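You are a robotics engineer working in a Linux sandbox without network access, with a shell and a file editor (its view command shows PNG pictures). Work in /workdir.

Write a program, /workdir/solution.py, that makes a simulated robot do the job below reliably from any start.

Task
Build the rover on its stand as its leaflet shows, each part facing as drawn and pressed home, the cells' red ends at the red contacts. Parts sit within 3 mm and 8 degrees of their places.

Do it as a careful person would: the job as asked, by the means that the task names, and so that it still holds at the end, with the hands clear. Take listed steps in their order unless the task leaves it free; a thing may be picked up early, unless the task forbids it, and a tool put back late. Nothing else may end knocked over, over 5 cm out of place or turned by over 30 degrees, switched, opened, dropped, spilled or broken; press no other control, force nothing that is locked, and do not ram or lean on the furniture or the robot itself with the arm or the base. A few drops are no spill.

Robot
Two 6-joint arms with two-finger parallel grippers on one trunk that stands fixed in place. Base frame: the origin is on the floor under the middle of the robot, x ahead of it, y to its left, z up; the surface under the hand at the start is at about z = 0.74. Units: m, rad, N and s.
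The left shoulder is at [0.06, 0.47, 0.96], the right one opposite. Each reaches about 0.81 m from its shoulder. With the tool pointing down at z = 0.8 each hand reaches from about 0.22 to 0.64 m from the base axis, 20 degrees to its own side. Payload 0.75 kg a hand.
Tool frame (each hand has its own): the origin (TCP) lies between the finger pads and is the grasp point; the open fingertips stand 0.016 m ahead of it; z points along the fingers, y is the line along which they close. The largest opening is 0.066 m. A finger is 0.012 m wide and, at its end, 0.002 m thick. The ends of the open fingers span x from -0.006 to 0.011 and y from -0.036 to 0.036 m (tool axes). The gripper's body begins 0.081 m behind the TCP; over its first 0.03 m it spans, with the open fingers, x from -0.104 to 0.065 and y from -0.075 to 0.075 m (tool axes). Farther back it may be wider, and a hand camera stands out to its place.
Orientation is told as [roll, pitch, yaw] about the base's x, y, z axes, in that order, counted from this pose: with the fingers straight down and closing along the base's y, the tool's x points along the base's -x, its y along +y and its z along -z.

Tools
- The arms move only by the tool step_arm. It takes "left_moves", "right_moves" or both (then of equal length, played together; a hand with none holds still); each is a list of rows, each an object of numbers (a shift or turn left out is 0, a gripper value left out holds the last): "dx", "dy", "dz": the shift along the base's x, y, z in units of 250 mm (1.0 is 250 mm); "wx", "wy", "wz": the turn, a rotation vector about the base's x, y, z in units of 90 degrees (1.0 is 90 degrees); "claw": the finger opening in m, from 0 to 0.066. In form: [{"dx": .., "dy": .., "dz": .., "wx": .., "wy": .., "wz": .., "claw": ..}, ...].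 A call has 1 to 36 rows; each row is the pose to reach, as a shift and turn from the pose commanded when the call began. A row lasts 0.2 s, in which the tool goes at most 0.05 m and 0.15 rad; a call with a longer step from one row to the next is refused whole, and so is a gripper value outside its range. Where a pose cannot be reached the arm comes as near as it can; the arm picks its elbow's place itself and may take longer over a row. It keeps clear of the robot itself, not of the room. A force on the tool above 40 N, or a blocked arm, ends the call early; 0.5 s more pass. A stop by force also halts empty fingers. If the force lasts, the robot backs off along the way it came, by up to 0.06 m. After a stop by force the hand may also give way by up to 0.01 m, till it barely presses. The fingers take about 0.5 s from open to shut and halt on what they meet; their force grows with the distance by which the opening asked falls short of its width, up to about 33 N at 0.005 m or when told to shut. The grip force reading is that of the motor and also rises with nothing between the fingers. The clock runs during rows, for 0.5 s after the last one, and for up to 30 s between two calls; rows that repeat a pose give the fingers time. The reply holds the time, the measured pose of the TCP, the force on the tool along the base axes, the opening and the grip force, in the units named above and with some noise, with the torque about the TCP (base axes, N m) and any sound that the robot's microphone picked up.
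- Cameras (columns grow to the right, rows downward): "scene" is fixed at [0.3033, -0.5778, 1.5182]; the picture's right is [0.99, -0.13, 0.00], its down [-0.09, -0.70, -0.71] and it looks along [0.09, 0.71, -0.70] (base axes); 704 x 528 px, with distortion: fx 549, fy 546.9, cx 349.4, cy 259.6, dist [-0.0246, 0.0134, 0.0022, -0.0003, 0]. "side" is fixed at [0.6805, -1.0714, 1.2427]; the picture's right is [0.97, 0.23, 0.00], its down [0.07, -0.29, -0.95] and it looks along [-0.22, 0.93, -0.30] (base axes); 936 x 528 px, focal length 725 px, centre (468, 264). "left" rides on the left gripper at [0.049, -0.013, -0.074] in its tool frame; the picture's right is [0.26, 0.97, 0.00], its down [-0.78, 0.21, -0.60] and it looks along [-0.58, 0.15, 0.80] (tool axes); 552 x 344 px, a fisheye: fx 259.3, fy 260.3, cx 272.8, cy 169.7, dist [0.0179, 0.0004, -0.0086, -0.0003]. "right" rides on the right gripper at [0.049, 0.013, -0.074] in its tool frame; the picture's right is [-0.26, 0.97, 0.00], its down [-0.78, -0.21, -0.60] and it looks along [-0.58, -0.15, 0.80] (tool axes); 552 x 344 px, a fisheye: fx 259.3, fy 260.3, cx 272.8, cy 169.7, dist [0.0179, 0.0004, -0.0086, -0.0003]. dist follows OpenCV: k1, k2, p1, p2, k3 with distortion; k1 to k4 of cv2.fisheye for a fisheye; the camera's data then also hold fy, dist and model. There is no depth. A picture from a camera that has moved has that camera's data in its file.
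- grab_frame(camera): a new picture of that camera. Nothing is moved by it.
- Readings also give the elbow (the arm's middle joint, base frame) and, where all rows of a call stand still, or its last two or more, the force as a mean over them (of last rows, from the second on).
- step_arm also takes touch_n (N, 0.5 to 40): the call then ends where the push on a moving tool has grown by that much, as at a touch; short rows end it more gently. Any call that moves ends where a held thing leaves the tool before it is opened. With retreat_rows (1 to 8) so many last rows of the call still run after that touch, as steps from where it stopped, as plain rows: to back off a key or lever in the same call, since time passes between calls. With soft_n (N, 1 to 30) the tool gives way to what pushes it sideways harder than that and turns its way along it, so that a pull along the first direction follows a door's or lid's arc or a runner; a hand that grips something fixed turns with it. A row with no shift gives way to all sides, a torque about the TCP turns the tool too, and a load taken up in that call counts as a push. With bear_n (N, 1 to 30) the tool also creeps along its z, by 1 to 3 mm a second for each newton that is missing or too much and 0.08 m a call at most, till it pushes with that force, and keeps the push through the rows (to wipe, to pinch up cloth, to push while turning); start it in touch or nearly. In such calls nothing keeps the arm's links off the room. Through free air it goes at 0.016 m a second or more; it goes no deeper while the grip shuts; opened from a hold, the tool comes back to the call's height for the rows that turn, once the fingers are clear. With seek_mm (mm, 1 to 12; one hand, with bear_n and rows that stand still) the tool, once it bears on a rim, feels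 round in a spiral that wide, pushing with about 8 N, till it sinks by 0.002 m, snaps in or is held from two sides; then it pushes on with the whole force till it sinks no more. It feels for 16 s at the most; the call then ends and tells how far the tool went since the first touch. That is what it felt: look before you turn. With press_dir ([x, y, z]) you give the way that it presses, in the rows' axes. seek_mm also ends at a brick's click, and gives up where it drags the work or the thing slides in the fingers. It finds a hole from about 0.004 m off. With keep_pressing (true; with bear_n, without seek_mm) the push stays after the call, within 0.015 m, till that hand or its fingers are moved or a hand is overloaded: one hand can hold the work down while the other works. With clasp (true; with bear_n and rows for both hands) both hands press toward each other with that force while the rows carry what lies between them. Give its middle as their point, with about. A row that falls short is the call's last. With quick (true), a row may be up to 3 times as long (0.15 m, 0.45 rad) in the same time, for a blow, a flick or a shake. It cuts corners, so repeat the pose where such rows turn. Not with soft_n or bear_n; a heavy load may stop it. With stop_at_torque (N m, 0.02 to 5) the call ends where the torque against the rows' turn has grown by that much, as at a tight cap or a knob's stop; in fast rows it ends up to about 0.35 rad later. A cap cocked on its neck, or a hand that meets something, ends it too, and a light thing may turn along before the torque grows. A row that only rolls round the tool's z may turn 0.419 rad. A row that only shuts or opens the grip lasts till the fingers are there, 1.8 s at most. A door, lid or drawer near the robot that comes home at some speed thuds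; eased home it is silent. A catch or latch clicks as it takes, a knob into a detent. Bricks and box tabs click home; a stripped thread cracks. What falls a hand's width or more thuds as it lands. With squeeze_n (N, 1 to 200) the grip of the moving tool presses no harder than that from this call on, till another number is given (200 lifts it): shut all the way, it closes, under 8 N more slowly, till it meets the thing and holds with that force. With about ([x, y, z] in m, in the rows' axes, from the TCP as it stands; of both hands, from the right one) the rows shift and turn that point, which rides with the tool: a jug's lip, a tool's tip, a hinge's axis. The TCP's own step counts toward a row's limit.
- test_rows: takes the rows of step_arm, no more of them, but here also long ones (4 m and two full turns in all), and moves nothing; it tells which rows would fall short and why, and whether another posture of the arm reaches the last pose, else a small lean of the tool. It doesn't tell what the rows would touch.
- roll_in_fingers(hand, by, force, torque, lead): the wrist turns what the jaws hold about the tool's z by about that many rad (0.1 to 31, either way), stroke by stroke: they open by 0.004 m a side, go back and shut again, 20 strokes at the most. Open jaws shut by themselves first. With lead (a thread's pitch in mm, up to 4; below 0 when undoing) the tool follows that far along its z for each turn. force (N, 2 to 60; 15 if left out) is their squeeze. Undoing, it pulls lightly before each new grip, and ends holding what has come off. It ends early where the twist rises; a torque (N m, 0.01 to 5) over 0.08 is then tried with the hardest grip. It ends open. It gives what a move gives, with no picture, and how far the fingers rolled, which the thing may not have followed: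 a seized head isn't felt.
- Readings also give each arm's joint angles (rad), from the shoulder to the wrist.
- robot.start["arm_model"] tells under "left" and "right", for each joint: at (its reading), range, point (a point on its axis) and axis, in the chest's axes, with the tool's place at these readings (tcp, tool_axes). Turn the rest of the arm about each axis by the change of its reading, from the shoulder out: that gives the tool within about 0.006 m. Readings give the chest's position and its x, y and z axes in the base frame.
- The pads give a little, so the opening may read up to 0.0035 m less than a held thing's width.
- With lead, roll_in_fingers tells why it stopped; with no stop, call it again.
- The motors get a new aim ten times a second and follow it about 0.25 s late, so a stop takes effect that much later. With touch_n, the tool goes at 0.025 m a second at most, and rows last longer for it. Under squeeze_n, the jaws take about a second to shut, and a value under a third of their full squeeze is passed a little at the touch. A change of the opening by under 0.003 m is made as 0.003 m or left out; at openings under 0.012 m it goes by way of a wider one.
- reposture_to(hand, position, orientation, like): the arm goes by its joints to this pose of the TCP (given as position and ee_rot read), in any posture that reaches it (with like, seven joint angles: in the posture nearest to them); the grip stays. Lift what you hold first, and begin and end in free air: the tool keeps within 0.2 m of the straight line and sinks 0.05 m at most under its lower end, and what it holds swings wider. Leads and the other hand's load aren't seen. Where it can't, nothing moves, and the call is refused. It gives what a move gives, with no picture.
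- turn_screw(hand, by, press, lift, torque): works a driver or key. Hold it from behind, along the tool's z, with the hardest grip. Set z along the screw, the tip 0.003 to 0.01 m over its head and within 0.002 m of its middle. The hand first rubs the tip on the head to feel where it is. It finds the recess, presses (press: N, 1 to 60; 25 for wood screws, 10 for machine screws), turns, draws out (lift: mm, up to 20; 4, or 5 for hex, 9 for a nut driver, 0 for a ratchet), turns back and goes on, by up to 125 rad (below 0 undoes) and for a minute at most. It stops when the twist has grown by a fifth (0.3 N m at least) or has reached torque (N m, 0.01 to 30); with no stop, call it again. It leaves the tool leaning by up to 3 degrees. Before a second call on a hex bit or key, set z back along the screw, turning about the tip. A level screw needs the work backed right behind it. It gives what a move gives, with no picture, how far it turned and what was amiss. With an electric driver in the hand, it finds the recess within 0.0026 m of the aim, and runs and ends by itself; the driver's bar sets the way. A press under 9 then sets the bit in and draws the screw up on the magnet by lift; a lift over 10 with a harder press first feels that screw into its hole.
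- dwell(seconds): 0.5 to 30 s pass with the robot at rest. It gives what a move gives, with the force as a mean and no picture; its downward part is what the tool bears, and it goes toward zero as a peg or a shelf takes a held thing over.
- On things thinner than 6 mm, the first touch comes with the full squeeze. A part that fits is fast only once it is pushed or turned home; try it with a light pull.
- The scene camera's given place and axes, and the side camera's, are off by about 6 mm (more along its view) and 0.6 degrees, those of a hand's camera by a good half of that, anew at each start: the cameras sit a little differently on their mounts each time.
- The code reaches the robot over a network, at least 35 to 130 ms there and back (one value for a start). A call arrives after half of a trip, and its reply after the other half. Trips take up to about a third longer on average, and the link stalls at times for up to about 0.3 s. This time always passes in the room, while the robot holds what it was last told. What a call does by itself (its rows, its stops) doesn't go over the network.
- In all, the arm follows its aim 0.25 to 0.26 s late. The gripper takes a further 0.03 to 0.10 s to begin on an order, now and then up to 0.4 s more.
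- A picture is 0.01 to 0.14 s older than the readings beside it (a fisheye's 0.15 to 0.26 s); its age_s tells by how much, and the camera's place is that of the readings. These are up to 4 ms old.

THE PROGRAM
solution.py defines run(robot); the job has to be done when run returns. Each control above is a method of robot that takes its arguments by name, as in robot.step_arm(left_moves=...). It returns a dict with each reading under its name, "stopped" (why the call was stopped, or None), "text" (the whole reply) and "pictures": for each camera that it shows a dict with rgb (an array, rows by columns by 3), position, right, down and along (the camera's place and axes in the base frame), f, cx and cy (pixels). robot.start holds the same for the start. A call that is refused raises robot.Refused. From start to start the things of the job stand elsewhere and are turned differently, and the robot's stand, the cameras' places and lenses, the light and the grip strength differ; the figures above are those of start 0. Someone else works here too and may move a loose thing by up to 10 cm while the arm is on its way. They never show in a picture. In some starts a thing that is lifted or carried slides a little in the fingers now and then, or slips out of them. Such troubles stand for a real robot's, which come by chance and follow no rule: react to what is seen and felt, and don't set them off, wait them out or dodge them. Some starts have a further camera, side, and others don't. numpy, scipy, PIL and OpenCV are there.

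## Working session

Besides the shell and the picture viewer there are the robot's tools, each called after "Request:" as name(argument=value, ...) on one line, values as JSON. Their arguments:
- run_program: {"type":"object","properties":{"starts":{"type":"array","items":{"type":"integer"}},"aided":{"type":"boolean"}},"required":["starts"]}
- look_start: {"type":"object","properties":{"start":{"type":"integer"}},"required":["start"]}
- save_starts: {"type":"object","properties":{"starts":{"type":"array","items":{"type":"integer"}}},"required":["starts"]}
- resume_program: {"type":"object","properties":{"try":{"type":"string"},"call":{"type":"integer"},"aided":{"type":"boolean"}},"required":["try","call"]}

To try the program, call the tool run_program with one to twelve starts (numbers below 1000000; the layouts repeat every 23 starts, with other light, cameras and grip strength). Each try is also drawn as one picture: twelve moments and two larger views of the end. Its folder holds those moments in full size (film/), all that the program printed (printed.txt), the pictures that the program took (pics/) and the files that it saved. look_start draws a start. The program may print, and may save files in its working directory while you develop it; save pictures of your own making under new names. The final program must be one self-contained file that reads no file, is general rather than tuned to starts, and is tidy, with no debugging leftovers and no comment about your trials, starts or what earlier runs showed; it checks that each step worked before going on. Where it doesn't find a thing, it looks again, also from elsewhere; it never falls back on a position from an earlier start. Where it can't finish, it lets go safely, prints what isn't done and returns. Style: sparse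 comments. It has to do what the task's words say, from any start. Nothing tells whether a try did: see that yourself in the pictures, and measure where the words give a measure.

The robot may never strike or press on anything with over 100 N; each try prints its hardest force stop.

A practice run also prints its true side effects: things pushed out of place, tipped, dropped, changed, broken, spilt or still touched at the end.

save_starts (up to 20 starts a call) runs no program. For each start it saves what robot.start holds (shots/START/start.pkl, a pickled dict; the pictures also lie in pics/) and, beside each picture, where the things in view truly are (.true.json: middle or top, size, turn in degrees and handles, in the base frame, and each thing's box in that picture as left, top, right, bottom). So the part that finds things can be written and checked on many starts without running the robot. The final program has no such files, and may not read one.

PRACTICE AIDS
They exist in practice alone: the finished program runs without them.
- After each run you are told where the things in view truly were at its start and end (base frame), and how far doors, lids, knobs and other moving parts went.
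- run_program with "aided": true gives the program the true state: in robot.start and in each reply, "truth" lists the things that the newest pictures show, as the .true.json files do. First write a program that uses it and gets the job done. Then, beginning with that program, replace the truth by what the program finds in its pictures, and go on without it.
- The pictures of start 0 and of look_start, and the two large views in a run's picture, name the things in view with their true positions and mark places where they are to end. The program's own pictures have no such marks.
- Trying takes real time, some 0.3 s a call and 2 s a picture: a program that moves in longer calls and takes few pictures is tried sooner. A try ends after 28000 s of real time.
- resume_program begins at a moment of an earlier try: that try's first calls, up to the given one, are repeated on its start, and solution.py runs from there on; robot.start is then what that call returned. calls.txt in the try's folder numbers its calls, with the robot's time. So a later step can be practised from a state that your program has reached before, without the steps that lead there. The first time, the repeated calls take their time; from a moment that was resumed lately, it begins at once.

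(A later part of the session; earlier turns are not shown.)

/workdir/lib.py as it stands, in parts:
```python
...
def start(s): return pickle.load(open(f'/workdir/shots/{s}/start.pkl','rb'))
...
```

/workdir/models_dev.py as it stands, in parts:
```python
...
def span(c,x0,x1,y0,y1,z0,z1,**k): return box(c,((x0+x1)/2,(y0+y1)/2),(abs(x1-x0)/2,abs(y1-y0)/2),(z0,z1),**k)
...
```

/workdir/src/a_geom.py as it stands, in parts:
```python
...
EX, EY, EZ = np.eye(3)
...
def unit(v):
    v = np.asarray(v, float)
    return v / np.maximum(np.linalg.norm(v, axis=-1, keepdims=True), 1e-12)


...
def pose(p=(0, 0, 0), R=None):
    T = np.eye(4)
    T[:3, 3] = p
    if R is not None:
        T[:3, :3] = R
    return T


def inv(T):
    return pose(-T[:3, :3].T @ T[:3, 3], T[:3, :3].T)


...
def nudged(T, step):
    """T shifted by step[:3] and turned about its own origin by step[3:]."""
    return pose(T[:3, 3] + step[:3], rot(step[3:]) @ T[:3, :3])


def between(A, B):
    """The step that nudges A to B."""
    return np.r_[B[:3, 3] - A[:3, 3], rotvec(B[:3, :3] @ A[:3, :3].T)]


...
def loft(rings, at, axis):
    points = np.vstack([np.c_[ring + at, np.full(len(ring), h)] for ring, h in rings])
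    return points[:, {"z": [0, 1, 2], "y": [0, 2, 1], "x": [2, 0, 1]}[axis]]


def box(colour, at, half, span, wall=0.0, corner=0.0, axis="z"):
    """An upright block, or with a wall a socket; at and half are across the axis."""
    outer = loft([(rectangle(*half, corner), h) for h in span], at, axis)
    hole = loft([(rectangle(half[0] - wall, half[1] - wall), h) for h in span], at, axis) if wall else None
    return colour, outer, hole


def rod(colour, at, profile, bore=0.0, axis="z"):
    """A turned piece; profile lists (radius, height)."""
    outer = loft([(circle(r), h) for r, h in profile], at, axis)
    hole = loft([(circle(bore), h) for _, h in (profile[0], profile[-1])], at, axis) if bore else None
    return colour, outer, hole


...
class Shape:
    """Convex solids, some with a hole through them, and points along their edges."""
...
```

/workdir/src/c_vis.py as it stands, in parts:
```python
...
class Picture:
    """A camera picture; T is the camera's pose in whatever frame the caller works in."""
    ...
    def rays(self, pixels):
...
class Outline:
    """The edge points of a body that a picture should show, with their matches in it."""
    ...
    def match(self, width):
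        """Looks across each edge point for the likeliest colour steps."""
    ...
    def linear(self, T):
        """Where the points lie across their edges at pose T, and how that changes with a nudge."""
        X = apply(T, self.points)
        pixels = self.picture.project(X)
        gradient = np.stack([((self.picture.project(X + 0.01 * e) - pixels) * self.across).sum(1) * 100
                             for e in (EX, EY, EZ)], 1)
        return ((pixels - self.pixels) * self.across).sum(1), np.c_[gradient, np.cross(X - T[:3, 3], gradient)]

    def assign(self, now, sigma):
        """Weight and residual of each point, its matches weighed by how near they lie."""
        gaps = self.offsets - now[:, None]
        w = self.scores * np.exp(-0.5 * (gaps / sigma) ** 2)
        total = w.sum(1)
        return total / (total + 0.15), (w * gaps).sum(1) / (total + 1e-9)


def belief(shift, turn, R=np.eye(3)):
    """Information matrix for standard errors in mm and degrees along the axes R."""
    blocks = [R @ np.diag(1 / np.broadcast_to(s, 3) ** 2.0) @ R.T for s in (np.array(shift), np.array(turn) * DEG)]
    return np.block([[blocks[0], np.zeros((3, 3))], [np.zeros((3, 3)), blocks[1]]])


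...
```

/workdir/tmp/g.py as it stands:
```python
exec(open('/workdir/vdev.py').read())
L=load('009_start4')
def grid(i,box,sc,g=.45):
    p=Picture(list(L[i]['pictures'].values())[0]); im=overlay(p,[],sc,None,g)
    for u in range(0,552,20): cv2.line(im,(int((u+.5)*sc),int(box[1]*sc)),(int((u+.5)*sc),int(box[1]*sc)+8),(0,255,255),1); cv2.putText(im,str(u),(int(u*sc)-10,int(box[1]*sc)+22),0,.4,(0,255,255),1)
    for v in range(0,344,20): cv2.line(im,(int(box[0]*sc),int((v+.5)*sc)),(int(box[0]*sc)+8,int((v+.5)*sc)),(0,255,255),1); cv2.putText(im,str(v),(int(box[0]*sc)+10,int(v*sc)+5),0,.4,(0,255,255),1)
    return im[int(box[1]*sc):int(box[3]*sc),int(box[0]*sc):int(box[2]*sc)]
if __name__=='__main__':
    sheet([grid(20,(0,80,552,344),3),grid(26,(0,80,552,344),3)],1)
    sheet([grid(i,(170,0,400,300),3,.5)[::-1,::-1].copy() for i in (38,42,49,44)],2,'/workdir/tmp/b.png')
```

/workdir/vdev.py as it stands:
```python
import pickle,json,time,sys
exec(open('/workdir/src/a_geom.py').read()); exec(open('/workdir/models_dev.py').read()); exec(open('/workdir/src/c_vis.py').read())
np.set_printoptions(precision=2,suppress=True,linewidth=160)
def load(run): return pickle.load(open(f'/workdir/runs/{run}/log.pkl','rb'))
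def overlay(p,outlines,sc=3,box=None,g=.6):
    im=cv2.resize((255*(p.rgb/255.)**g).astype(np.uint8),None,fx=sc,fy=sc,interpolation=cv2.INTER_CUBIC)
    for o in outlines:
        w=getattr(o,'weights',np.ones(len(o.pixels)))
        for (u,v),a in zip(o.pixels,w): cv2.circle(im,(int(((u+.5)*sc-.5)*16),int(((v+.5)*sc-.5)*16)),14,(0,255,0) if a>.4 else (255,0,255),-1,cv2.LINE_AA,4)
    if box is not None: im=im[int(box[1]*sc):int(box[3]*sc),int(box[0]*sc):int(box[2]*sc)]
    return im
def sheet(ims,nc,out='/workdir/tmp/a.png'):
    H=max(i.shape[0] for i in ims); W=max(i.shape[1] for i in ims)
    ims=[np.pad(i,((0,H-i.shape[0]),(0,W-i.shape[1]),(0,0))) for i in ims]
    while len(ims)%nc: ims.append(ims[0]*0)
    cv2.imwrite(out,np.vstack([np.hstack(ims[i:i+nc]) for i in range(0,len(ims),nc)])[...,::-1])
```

View /workdir/tmp/a.png

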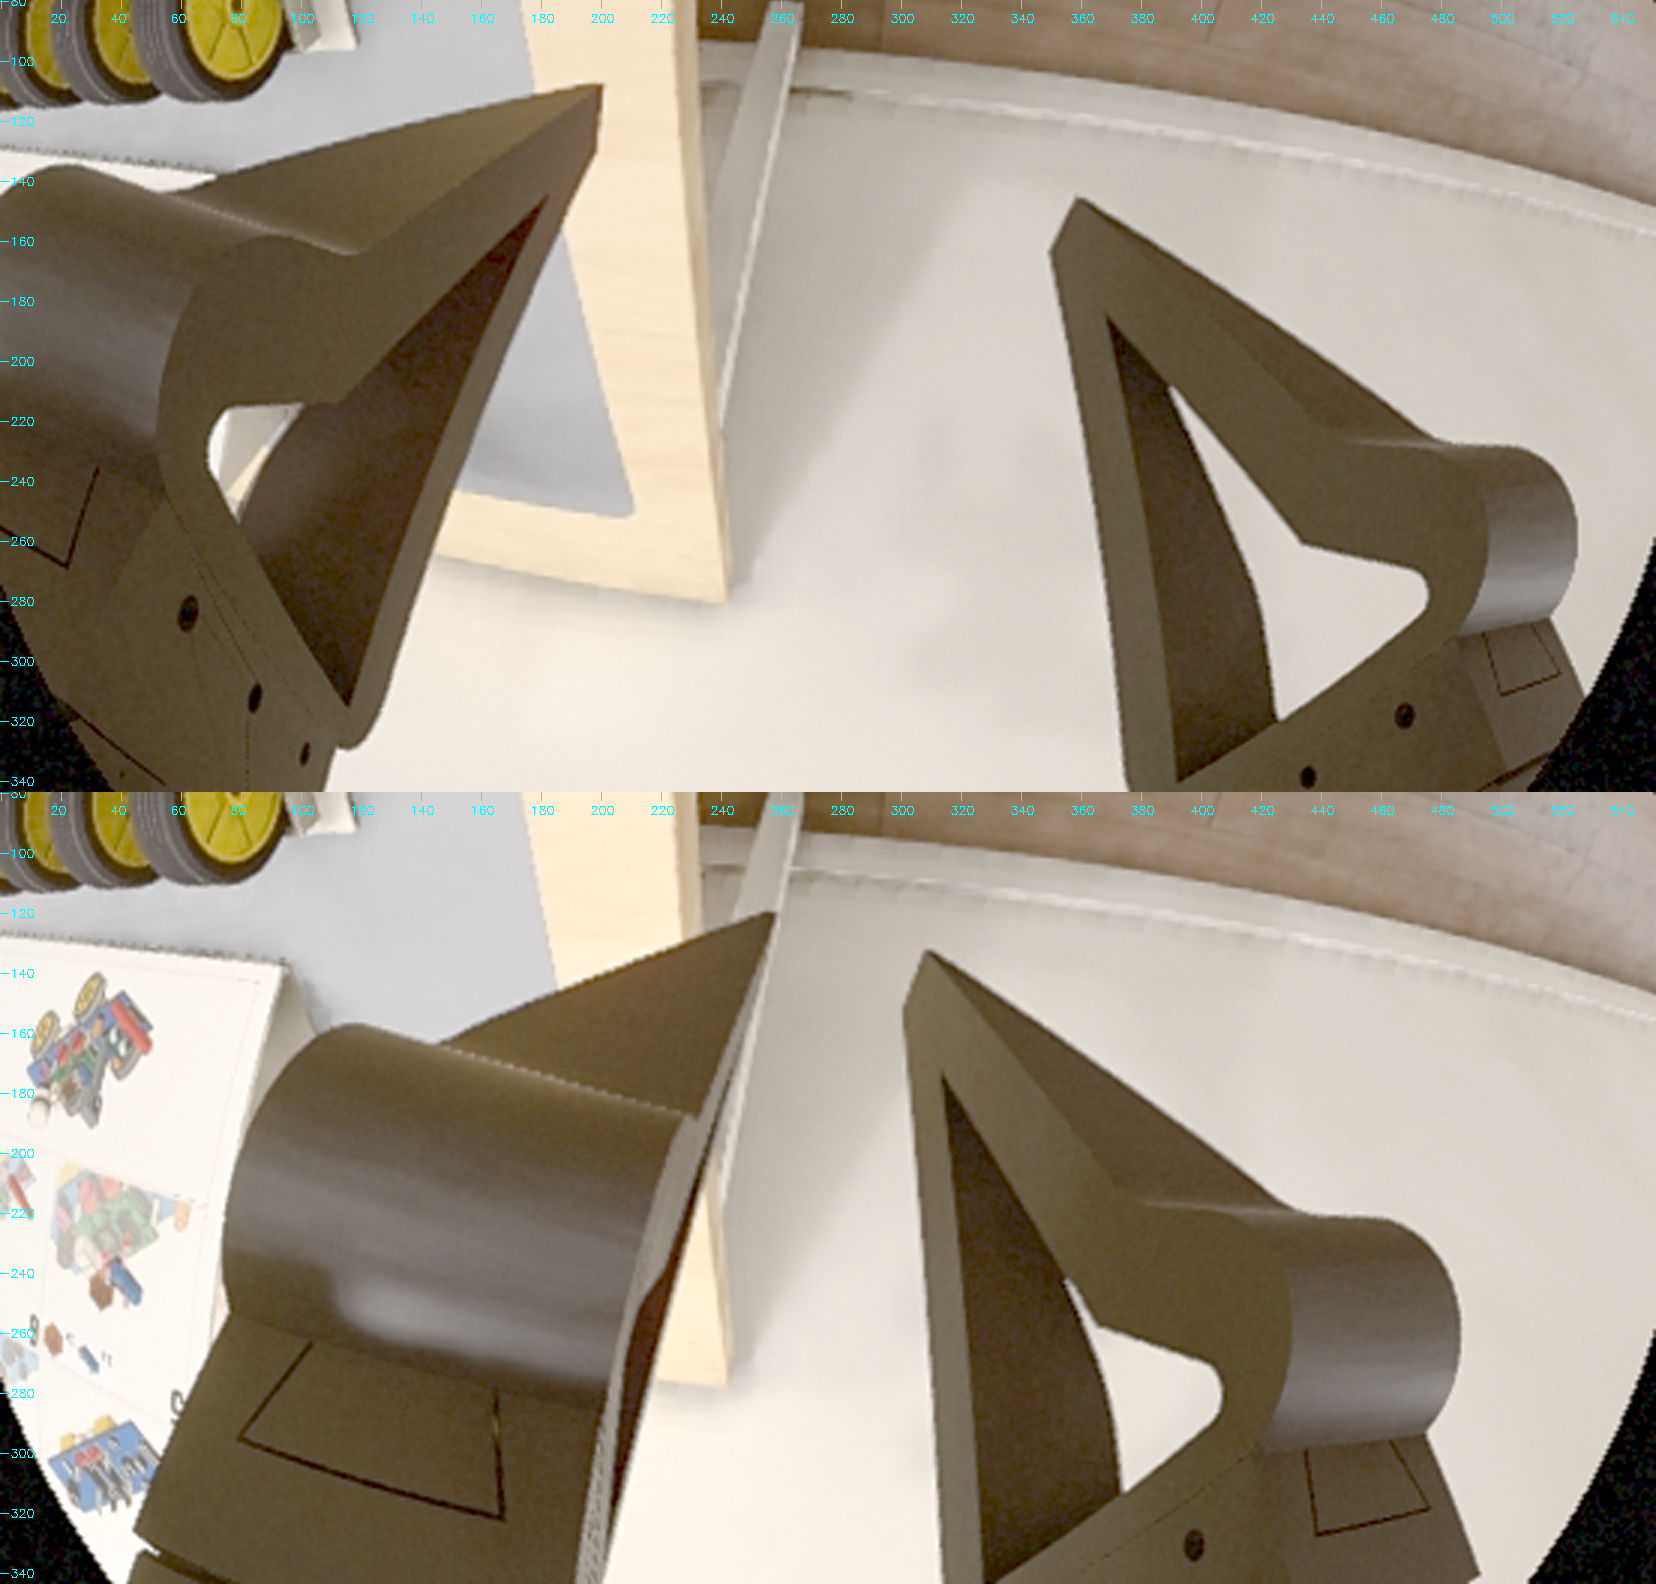

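View /workdir/tmp/b.png

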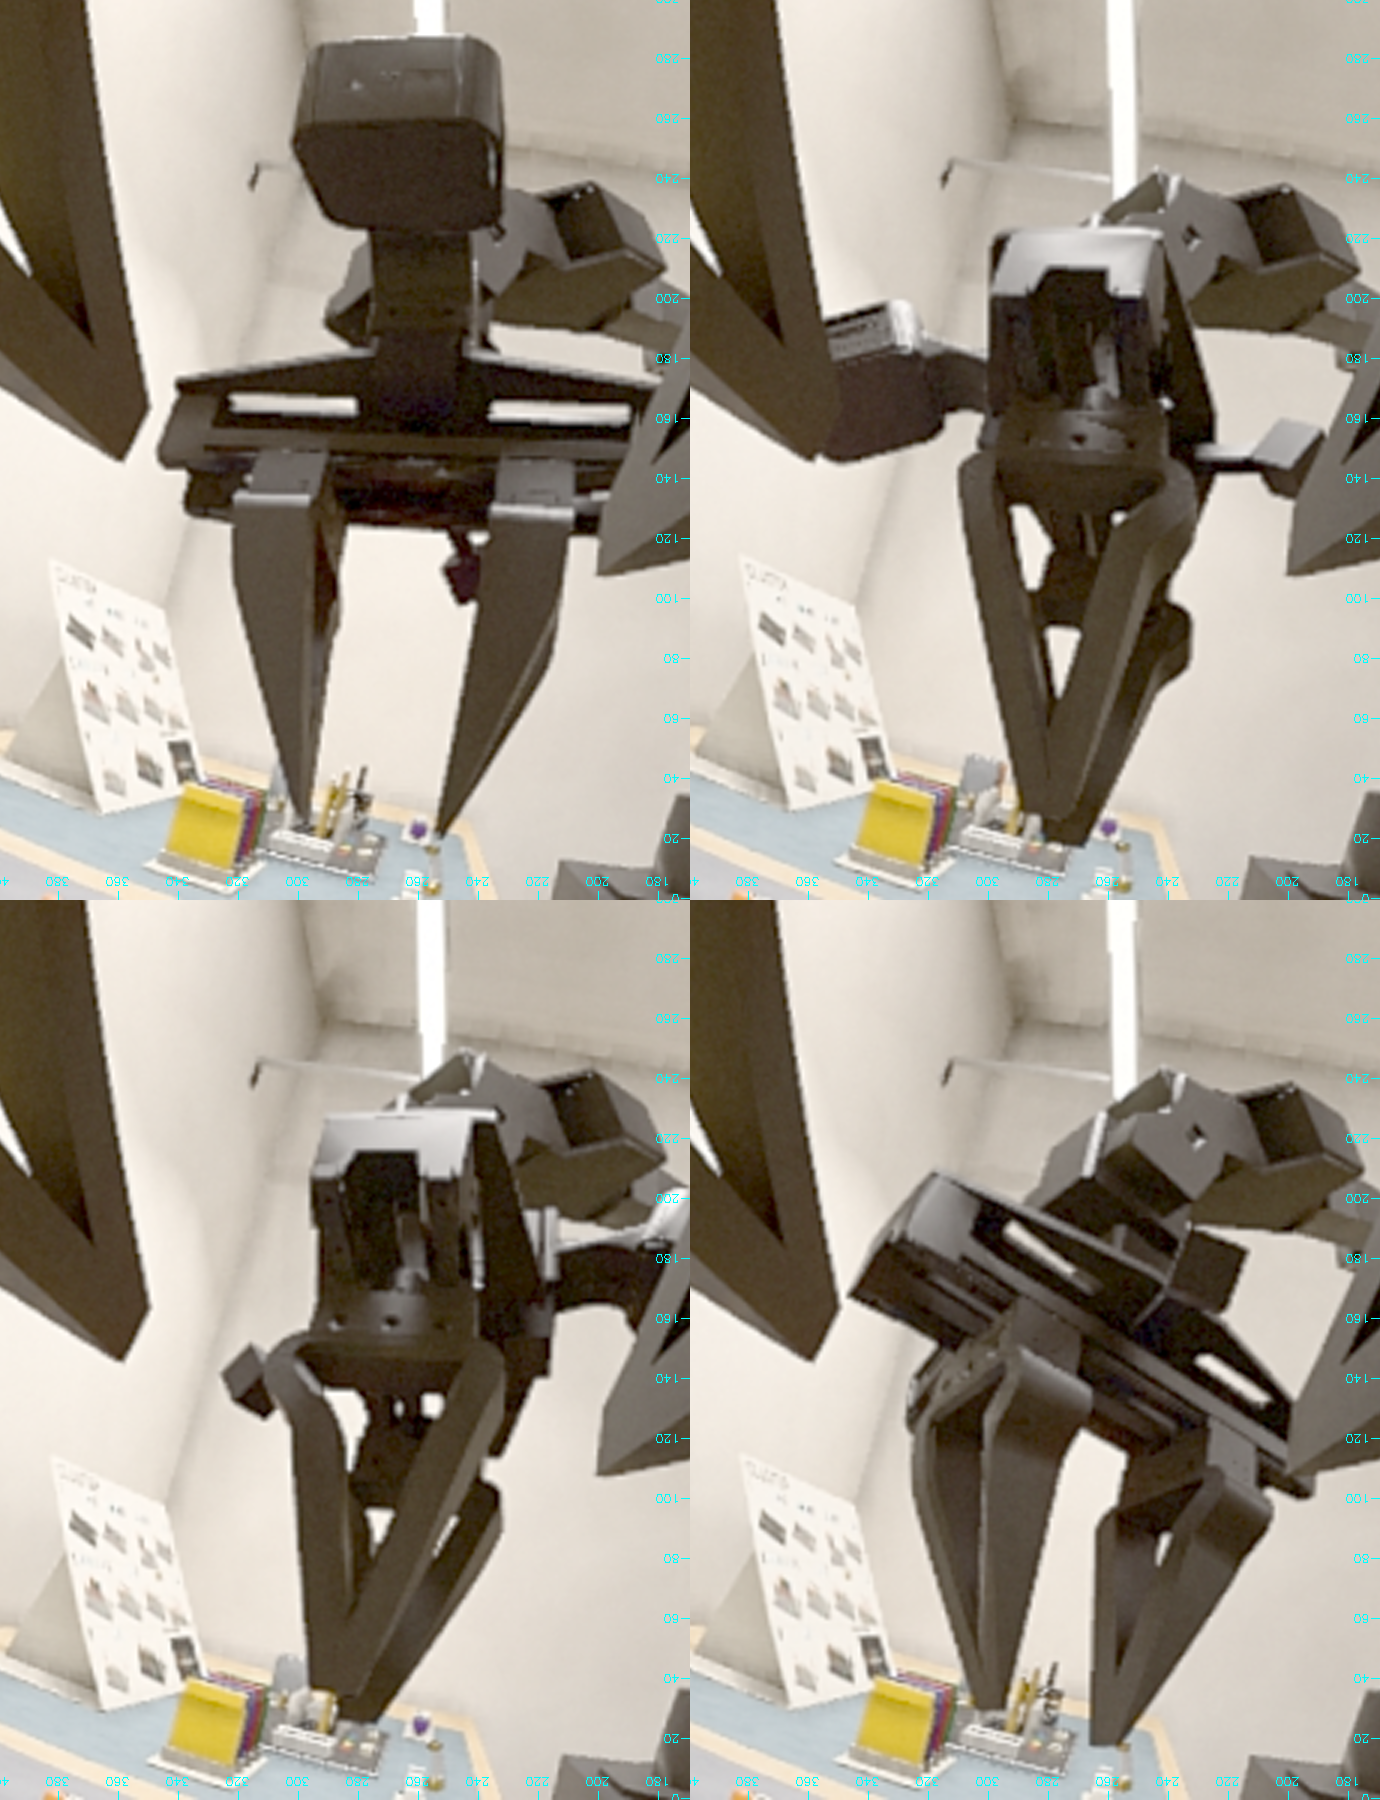

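```bash
cd /workdir && cat >> vdev.py <<'EOF'

R0=np.diag([-1.,1,-1])
def tool(e,h): return pose(np.array(e[h+'_position'])*1000,Rotation.from_euler('xyz',e[h+'_ee_rot']).as_matrix()@R0)
def last(L,i):
    while 'left_position' not in L[i]: i-=1
    return L[i]
def triang(obs):
    A=np.zeros((3,3));b=np.zeros(3)
    for o,v in obs: M=np.eye(3)-np.outer(v,v); A+=M; b+=M@o
    X=np.linalg.solve(A,b); return X,max(np.linalg.norm(np.cross(X-o,v)) for o,v in obs)
def grid(p,box,sc,g=.55,outlines=[],step=20):
    im=overlay(p,outlines,sc,box,g).copy()
    for u in range(0,1000,step):
        x=int((u+.5-box[0])*sc); cv2.line(im,(x,0),(x,8),(0,255,255),1); cv2.putText(im,str(u),(x-10,22),0,.4,(0,255,255),1)
    for v in range(0,600,step):
        y=int((v+.5-box[1])*sc); cv2.line(im,(0,y),(8,y),(0,255,255),1); cv2.putText(im,str(v),(10,y+5),0,.4,(0,255,255),1)
    return im
EOF
cat > tmp/f.py <<'EOF'
exec(open('/workdir/vdev.py').read())
L=load('009_start4')
def P(i,h='left'):
    p=Picture(L[i]['pictures'][h]); p.T=inv(tool(last(L,i),h))@p.T; return p
a,b=P(20),P(26); print(a.T,b.T,P(4,'right').T,sep='\n')
F={'tip+':[(359.2,145.8),(308.5,132.8),(200.5,108.2)],'tip-':[(349.8,163.5),(300.8,150.5),(198.8,130.2)],'apex':[(369.2,184.5),(314.2,172.2),(182.2,145.2)],'kink':[(433.8,260.5),(365.8,257.2),(113.8,213.5)],
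'oknee':[(477,226),(430.5,219.2)],'iknee':[(441.5,227.5),(374,216.5),(119.8,164.2)],'obase':[(516.2,286.2),(474.8,294.5)],'ibase':[(484,292.5),(418.2,300.2)],'hb':[(392.5,340.5),(327,343.5),(115.8,315.2)]}
M=np.array([1,-1,1])
for k,v in F.items():
    o=[(a.T[:3,3]-33*EY,a.rays(v[0])[0]),(b.T[:3,3]-10*EY,b.rays(v[1])[0])]
    print(k,*triang(o),end=' | ')
    if len(v)>2: print(*triang([o[0],(a.T[:3,3]*M-33*EY,a.rays(v[2])[0]*M)]),end='')
    print()
import glob
for s in range(0,26,3):
    d=pickle.load(open(f'shots/{s}/start.pkl','rb'))
    for h in('left','right'):
        p=Picture(d['pictures'][h]); T=inv(tool(d,h))@p.T; print(s,h,T[:3,3],T[:3,2],T[:3,0],p.focal,p.centre,p.size)
EOF
python tmp/f.py
```

```text
[[  0.26  -0.78  -0.58  48.94]
 [  0.97   0.2    0.15 -13.77]
 [  0.    -0.6    0.8  -73.92]
 [  0.     0.     0.     1.  ]]
[[  0.25  -0.78  -0.58  49.25]
 [  0.97   0.2    0.15 -13.86]
 [  0.    -0.6    0.8  -73.92]
 [  0.     0.     0.     1.  ]]
[[ -0.26  -0.78  -0.58  48.99]
 [  0.97  -0.21  -0.15  12.34]
 [  0.    -0.6    0.8  -73.69]
 [  0.     0.     0.     1.  ]]
tip+ [ 5.46  2.23 16.13] 0.08004186055226864 | [11.35 -4.54  3.63] 0.061712425186029214
tip- [-3.49  1.82 15.9 ] 0.41036404312593366 | [ 3.48 -5.05  2.96] 0.14954204221562867
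apex [-0.54  4.36 -1.36] 0.1703838387463288 | [  6.93  -3.61 -12.86] 0.16403924669141345
kink [  7.     9.58 -41.44] 0.02511875314531776 | [ 14.32  -0.45 -47.42] 0.27378933588712484
oknee [ 14.73  29.11 -33.22] 0.030886253939835306 | 
iknee [ 14.77   8.91 -35.95] 0.1977502308490463 | [ 20.02   0.34 -41.8 ] 0.16041175578122593
obase [ 15.74  30.9  -57.41] 0.003546442567258077 | 
ibase [ 15.29  12.56 -57.18] 0.036569280947664234 | 
hb [-19.13   9.67 -54.39] 0.2756357560636799 | [ -7.69   0.1  -58.07] 0.15397298787666674
0 left [ 48.02 -12.22 -74.2 ] [-0.58  0.15  0.8 ] [ 0.26  0.97 -0.  ] [259.3 260.3] [272.8 169.7] [552 344]
0 right [ 48.52  12.97 -73.48] [-0.58 -0.15  0.8 ] [-0.26  0.97 -0.  ] [259.3 260.3] [272.8 169.7] [552 344]
3 left [ 49.11 -13.06 -73.85] [-0.58  0.15  0.8 ] [0.26 0.97 0.  ] [259.3 260.3] [272.8 169.7] [552 344]
3 right [ 49.1   12.61 -73.84] [-0.58 -0.15  0.8 ] [-0.26  0.97  0.  ] [259.3 260.3] [272.8 169.7] [552 344]
6 left [ 47.94 -12.96 -74.16] [-0.58  0.15  0.8 ] [0.26 0.97 0.  ] [259.3 260.3] [272.8 169.7] [552 344]
6 right [ 47.88  12.78 -73.47] [-0.58 -0.15  0.8 ] [-0.26  0.97 -0.  ] [259.3 260.3] [272.8 169.7] [552 344]
9 left [ 48.62 -12.02 -73.61] [-0.58  0.15  0.8 ] [0.25 0.97 0.  ] [259.3 260.3] [272.8 169.7] [552 344]
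9 right [ 48.65  13.36 -73.83] [-0.58 -0.15  0.8 ] [-0.26  0.97 -0.  ] [259.3 260.3] [272.8 169.7] [552 344]
12 left [ 48.99 -13.68 -73.96] [-0.58  0.15  0.8 ] [0.26 0.97 0.  ] [259.3 260.3] [272.8 169.7] [552 344]
12 right [ 49.35  12.41 -73.28] [-0.58 -0.15  0.8 ] [-0.26  0.97  0.  ] [259.3 260.3] [272.8 169.7] [552 344]
15 left [ 49.46 -13.21 -73.92] [-0.58  0.15  0.8 ] [0.26 0.97 0.  ] [259.3 260.3] [272.8 169.7] [552 344]
15 right [ 49.16  12.66 -73.75] [-0.58 -0.15  0.8 ] [-0.26  0.97  0.  ] [259.3 260.3] [272.8 169.7] [552 344]
18 left [ 48.46 -13.04 -73.5 ] [-0.58  0.15  0.8 ] [0.26 0.97 0.  ] [259.3 260.3] [272.8 169.7] [552 344]
18 right [ 48.46  12.56 -73.95] [-0.58 -0.15  0.8 ] [-0.26  0.97 -0.  ] [259.3 260.3] [272.8 169.7] [552 344]
21 left [ 48.6  -12.21 -73.84] [-0.58  0.15  0.8 ] [ 0.26  0.97 -0.  ] [259.3 260.3] [272.8 169.7] [552 344]
21 right [ 48.74  13.41 -73.56] [-0.58 -0.15  0.8 ] [-0.26  0.97  0.  ] [259.3 260.3] [272.8 169.7] [552 344]
24 left [ 49.14 -13.51 -73.73] [-0.58  0.15  0.8 ] [ 0.26  0.97 -0.  ] [259.3 260.3] [272.8 169.7] [552 344]
24 right [ 49.15  12.41 -73.64] [-0.58 -0.15  0.8 ] [-0.26  0.97  0.  ] [259.3 260.3] [272.8 169.7] [552 344]
```

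```bash
cd /workdir && cat >> vdev.py <<'EOF'

def verts(solids): return np.vstack([p for _,o,h in solids for p in (o,h) if p is not None])
def ba(P,free,views,poses,prior,widths=(4,2,2),psig=2.0,intr=False,gap=2.0,verbose=True):
    """views: dict(pic,build,group,others,key); poses: group->T (modified); prior: 6x6 on each pose"""
    G=list(poses); P0=dict(P); A0=dict(poses); n=len(free); ni=0
    cams=sorted({v.get('cam','') for v in views}) if intr else []; ni=5*len(cams)
    N=n+ni+6*len(G); I0=np.zeros(ni)
    for width in widths:
        cache={}; lines=[]
        for v in views:
            b=v['build']
            if b not in cache:
                so=b(P); V=verts(so); dV=np.array([(verts(b({**P,k:P[k]+1e-4}))-V)*1e4 for k in free]).reshape(n,len(V),3); cache[b]=(Shape(so,.7),dV)
            S,dV=cache[b]; T=poses[v['group']]; p=v['pic']
            o=Outline(p,S,T,v.get('others',[]),gap); v['o']=o
            if not len(o.index): continue
            o.match(width); now,J=o.linear(T)
            e=S.ends[o.index]; sh=S.share[o.index]; dX=(dV[:,e[:,0]]*(1-sh)+dV[:,e[:,1]]*sh)@T[:3,:3].T
            Jp=(dX*J[None,:,:3]).sum(2).T; cols=list(range(n))
            if intr:
                d=(o.pixels-p.centre); r2=((d/p.focal)**2).sum(1); rad=(d*o.across).sum(1)
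                Jp=np.c_[Jp,o.across,o.across*d/260,rad*r2/260]; c=n+5*cams.index(v['cam']); cols+=list(range(c,c+5))
            g=n+ni+6*G.index(v['group']); lines.append((o,now,np.c_[Jp,J],np.array(cols+list(range(g,g+6)))))
        Pi=np.zeros((N,N)); held=np.zeros(N); Pi[:n,:n]=np.eye(n)/psig**2; held[:n]=[P0[k]-P[k] for k in free]; Pi[n:n+ni,n:n+ni]=np.eye(ni)/4; held[n:n+ni]=-I0
        for i,g in enumerate(G): s=slice(n+ni+6*i,n+ni+6*i+6); Pi[s,s]=prior; held[s]=between(poses[g],A0[g])
        x=np.zeros(N)
        for sigma in np.geomspace(width*.6,max(width*.15,.4),8):
            H=Pi.copy(); b=Pi@(held-x)
            for o,now,J,c in lines:
                w,r=o.assign(now+J@x[c],sigma); w=w/(1+sigma**2); H[np.ix_(c,c)]+=(J.T*w)@J; b[c]+=J.T@(w*r)
            x=x+np.linalg.solve(H,b)
        for i,k in enumerate(free): P[k]=P[k]+x[i]
        for i,g in enumerate(G): poses[g]=nudged(poses[g],x[n+ni+6*i:n+ni+6*i+6])
        I0+=x[n:n+ni]
        for v in views:
            if intr: c=n+5*cams.index(v['cam']); p=v['pic']; p.centre=p.centre+x[c:c+2]; p.focal=p.focal*(1+x[c+2:c+4]/260); p.dist=p.dist+np.eye(len(p.dist))[0]*x[c+4]/260
        for o,now,J,c in lines: o.weights,o.residuals=o.assign(now+J@x[c],.7)
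    w=np.concatenate([l[0].weights for l in lines]); r=np.concatenate([l[0].residuals for l in lines]); sd=np.sqrt(np.diag(np.linalg.inv(H)))
    if verbose:
        print('w %.2f rms %.2f'%(w.mean(),np.sqrt((w*r*r).sum()/w.sum())),I0)
        print(','.join(f'{k}={P[k]:.2f}' for k in free)); print('weak:',[k for k,s in zip(free,sd) if s>.25])
EOF
cat >> models_dev.py <<'EOF'

PF=dict(tx0=-3.5,tx1=5.5,ty=0,tt=.7,kx=14.8,ki=6.7,kz=-36,ko=27.5,kzo=-34,bx0=-23,bi=9.5,bo=28.7,bz=-57,bx1=15.5,cx=13,cz=-49,cr=8.5,ci=8.5,co=28.7,mx=-16)
def finger(P):
    g=type('P',(),P)
    blade=np.array([(x,y,16) for x in (g.tx0,g.tx1) for y in (g.ty,g.ty+g.tt)]+[(g.kx,g.ki,g.kz),(g.kx,g.ko,g.kzo),(g.mx,g.ko,g.kzo),(g.bx0,g.bi,g.bz),(g.bx0,g.bo,g.bz),(g.bx1,g.bi,g.bz),(g.bx1,g.bo,g.bz)],float)
    return [('black',blade,None),rod('black',(g.cx,g.cz),[(g.cr,g.ci),(g.cr,g.co)],axis='y'),span('black',-17,g.bx1,g.bi+.7,g.bo,-81,g.bz)]
def fingers(P,gap):
    return [(c,(o+(0,gap/2,0))*(1,s,1),None) for s in (1,-1) for c,o,_ in finger(P)]
EOF
cat > tmp/f.py <<'EOF'
exec(open('/workdir/vdev.py').read())
L=load('009_start4')
def mount(h):
    s=-1 if h=='left' else 1
    a=unit([-.58,-.15*s,.8]); r=unit([-.26*s,.97,0]); r=unit(r-a*(a@r)); return pose([49,13*s,-74],np.c_[r,np.cross(a,r),a])
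views=[]
for h,I in (('right',(4,6,8,10,12,14)),('left',(20,22,24,26,28,30))):
    for i in I:
        p=Picture(L[i]['pictures'][h]); p.T=mount(h); gap=last(L,i)[h+'_finger_gap']*1000
        views.append(dict(pic=p,build=lambda P,g=gap:fingers(P,g),group=h))
poses={'left':pose([0,3,0]),'right':pose()}
P=dict(PF)
for h in poses: ba(P,[],[v for v in views if v['group']==h and v in views[:2]+views[6:8]],pp:={h:poses[h]},belief(3,.35),(16,8,4)); poses.update(pp)
ba(P,list(P),views,poses,belief(3,.35),(6,4,2,2))
for h in poses: print(h,between(pose(),poses[h])*[1,1,1,57,57,57])
ba(P,[],views,poses,belief(3,.35),(2,))
sheet([overlay(views[i]['pic'],[views[i]['o']],1.6,(0,80,552,344)) for i in (0,3,5,6,9,11)],2)
EOF
python tmp/f.py
```

```text
w 0.27 rms 0.62 []

weak: []
w 0.29 rms 0.60 []

weak: []
w 0.36 rms 0.48 []
tx0=-6.72,tx1=5.04,ty=-0.15,tt=1.79,kx=15.38,ki=5.61,kz=-37.30,ko=24.53,kzo=-35.46,bx0=-19.91,bi=7.23,bo=26.83,bz=-55.21,bx1=15.77,cx=15.03,cz=-47.45,cr=7.99,ci=7.24,co=26.99,mx=-16.00
weak: ['tx0', 'tx1', 'kx', 'kz', 'ko', 'kzo', 'cx', 'mx']
left [ 0.14  2.87  0.37  0.69 -0.44 -0.07]
right [ 1.17  1.23  1.56 -0.04  0.55  0.18]
w 0.36 rms 0.48 []

weak: []
```

View /workdir/tmp/a.png

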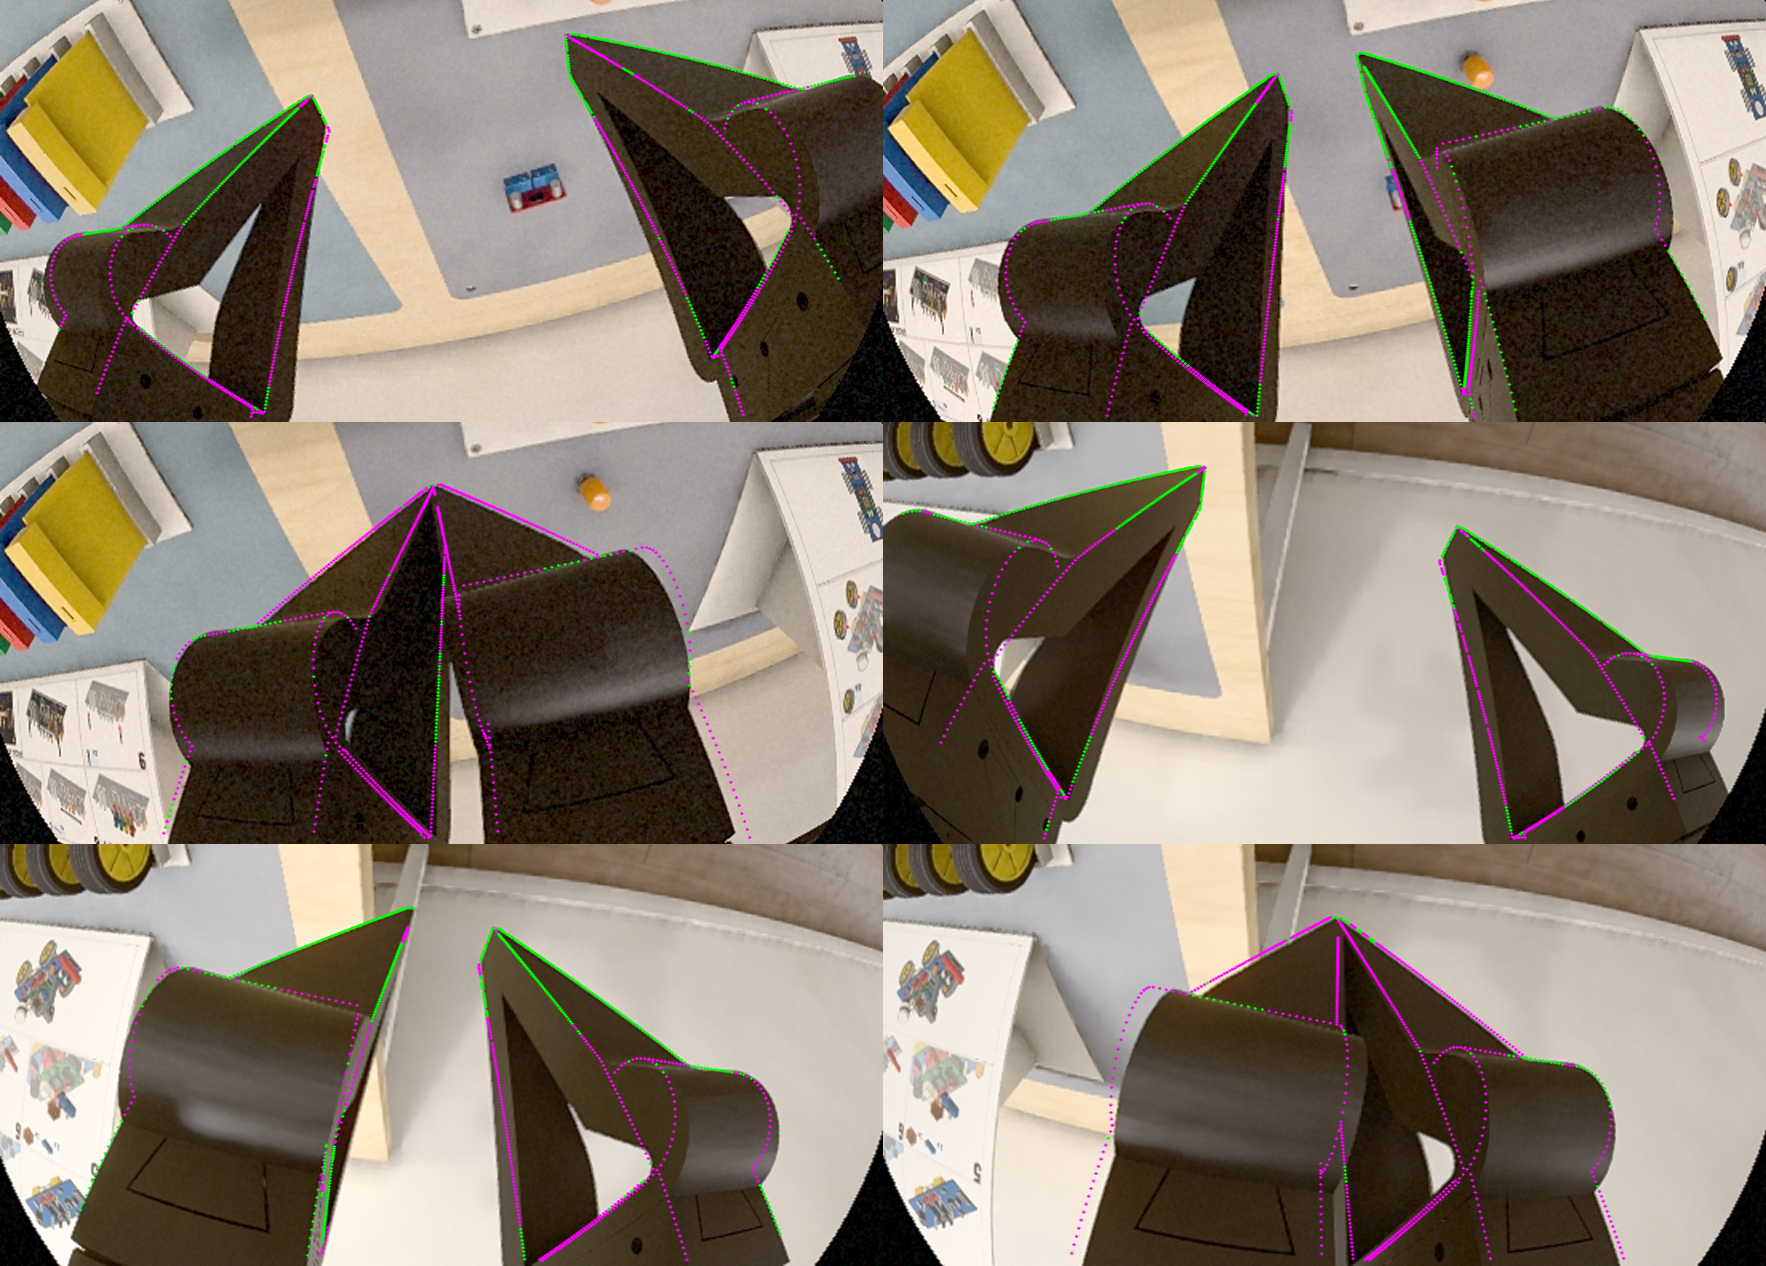

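```bash
cd /workdir && python - <<'EOF'
s=open('models_dev.py').read()
s=s[:s.index('PF=dict')]+'''PF=dict(tx0=-4.3,tx1=5.3,ty=0,tt=.8,kx=15,ki=5.6,kz=-36,ko=25,bx0=-26,bi=8.5,bo=27,bz=-57,bx1=15.7,ci=7,co=27,x1=16,z1=-36.5,x2=20.5,z2=-42,x3=22.8,z3=-47,x4=22.5,z4=-51,x5=19.5,z5=-55)
def finger(P):
    g=type('P',(),P)
    blade=np.array([(x,y,16) for x in (g.tx0,g.tx1) for y in (g.ty,g.ty+g.tt)]+[(g.kx,g.ki,-36),(g.kx,g.ko,-36),(-19,g.ko,-36),(g.bx0,g.bi,-57),(g.bx0,g.bo,-57),(g.bx1,g.bi,-57),(g.bx1,g.bo,-57)],float)
    ring=np.array([(10,-36),(g.x1,g.z1),(g.x2,g.z2),(g.x3,g.z3),(g.x4,g.z4),(g.x5,g.z5),(10,-58)])
    return [('black',blade,None),('black',loft([(ring,g.ci),(ring,g.co)],(0,0),'y'),None),span('black',-20,g.bx1,g.bi+.7,g.bo,-81,-57)]
def fingers(P,gap):
    return [(c,(o+(0,gap/2,0))*(1,s,1),None) for s in (1,-1) for c,o,_ in finger(P)]
'''
open('models_dev.py','w').write(s)
s=open('vdev.py').read()
s=s.replace("o.match(width); now,J","o.match(width)\n            if v.get('sil'): o.scores*=(o.sides[:,0]!=o.sides[:,1])[:,None]*(o.scores>.5)\n            now,J")
open('vdev.py','w').write(s)
s=open('tmp/f.py').read()
s=s.replace("(4,6,8,10,12,14)","(4,6,8,10,12,16)").replace("26,28,30","26,28,32").replace("group=h)","group=h,sil=1)").replace("(0,3,5,6,9,11)","(0,4,6,9)")
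open('tmp/f.py','w').write(s)
EOF
python tmp/f.py
```

```text
w 0.00 rms nan []

weak: []
w 0.00 rms nan []

weak: []
w 0.00 rms nan []
tx0=-4.30,tx1=5.30,ty=0.00,tt=0.80,kx=15.00,ki=5.60,kz=-36.00,ko=25.00,bx0=-26.00,bi=8.50,bo=27.00,bz=-57.00,bx1=15.70,ci=7.00,co=27.00,x1=16.00,z1=-36.50,x2=20.50,z2=-42.00,x3=22.80,z3=-47.00,x4=22.50,z4=-51.00,x5=19.50,z5=-55.00
weak: ['tx0', 'tx1', 'ty', 'tt', 'kx', 'ki', 'kz', 'ko', 'bx0', 'bi', 'bo', 'bz', 'bx1', 'ci', 'co', 'x1', 'z1', 'x2', 'z2', 'x3', 'z3', 'x4', 'z4', 'x5', 'z5']
left [0. 3. 0. 0. 0. 0.]
right [0. 0. 0. 0. 0. 0.]
w 0.00 rms nan []

weak: []<string>:75: RuntimeWarning: invalid value encountered in scalar divide
```

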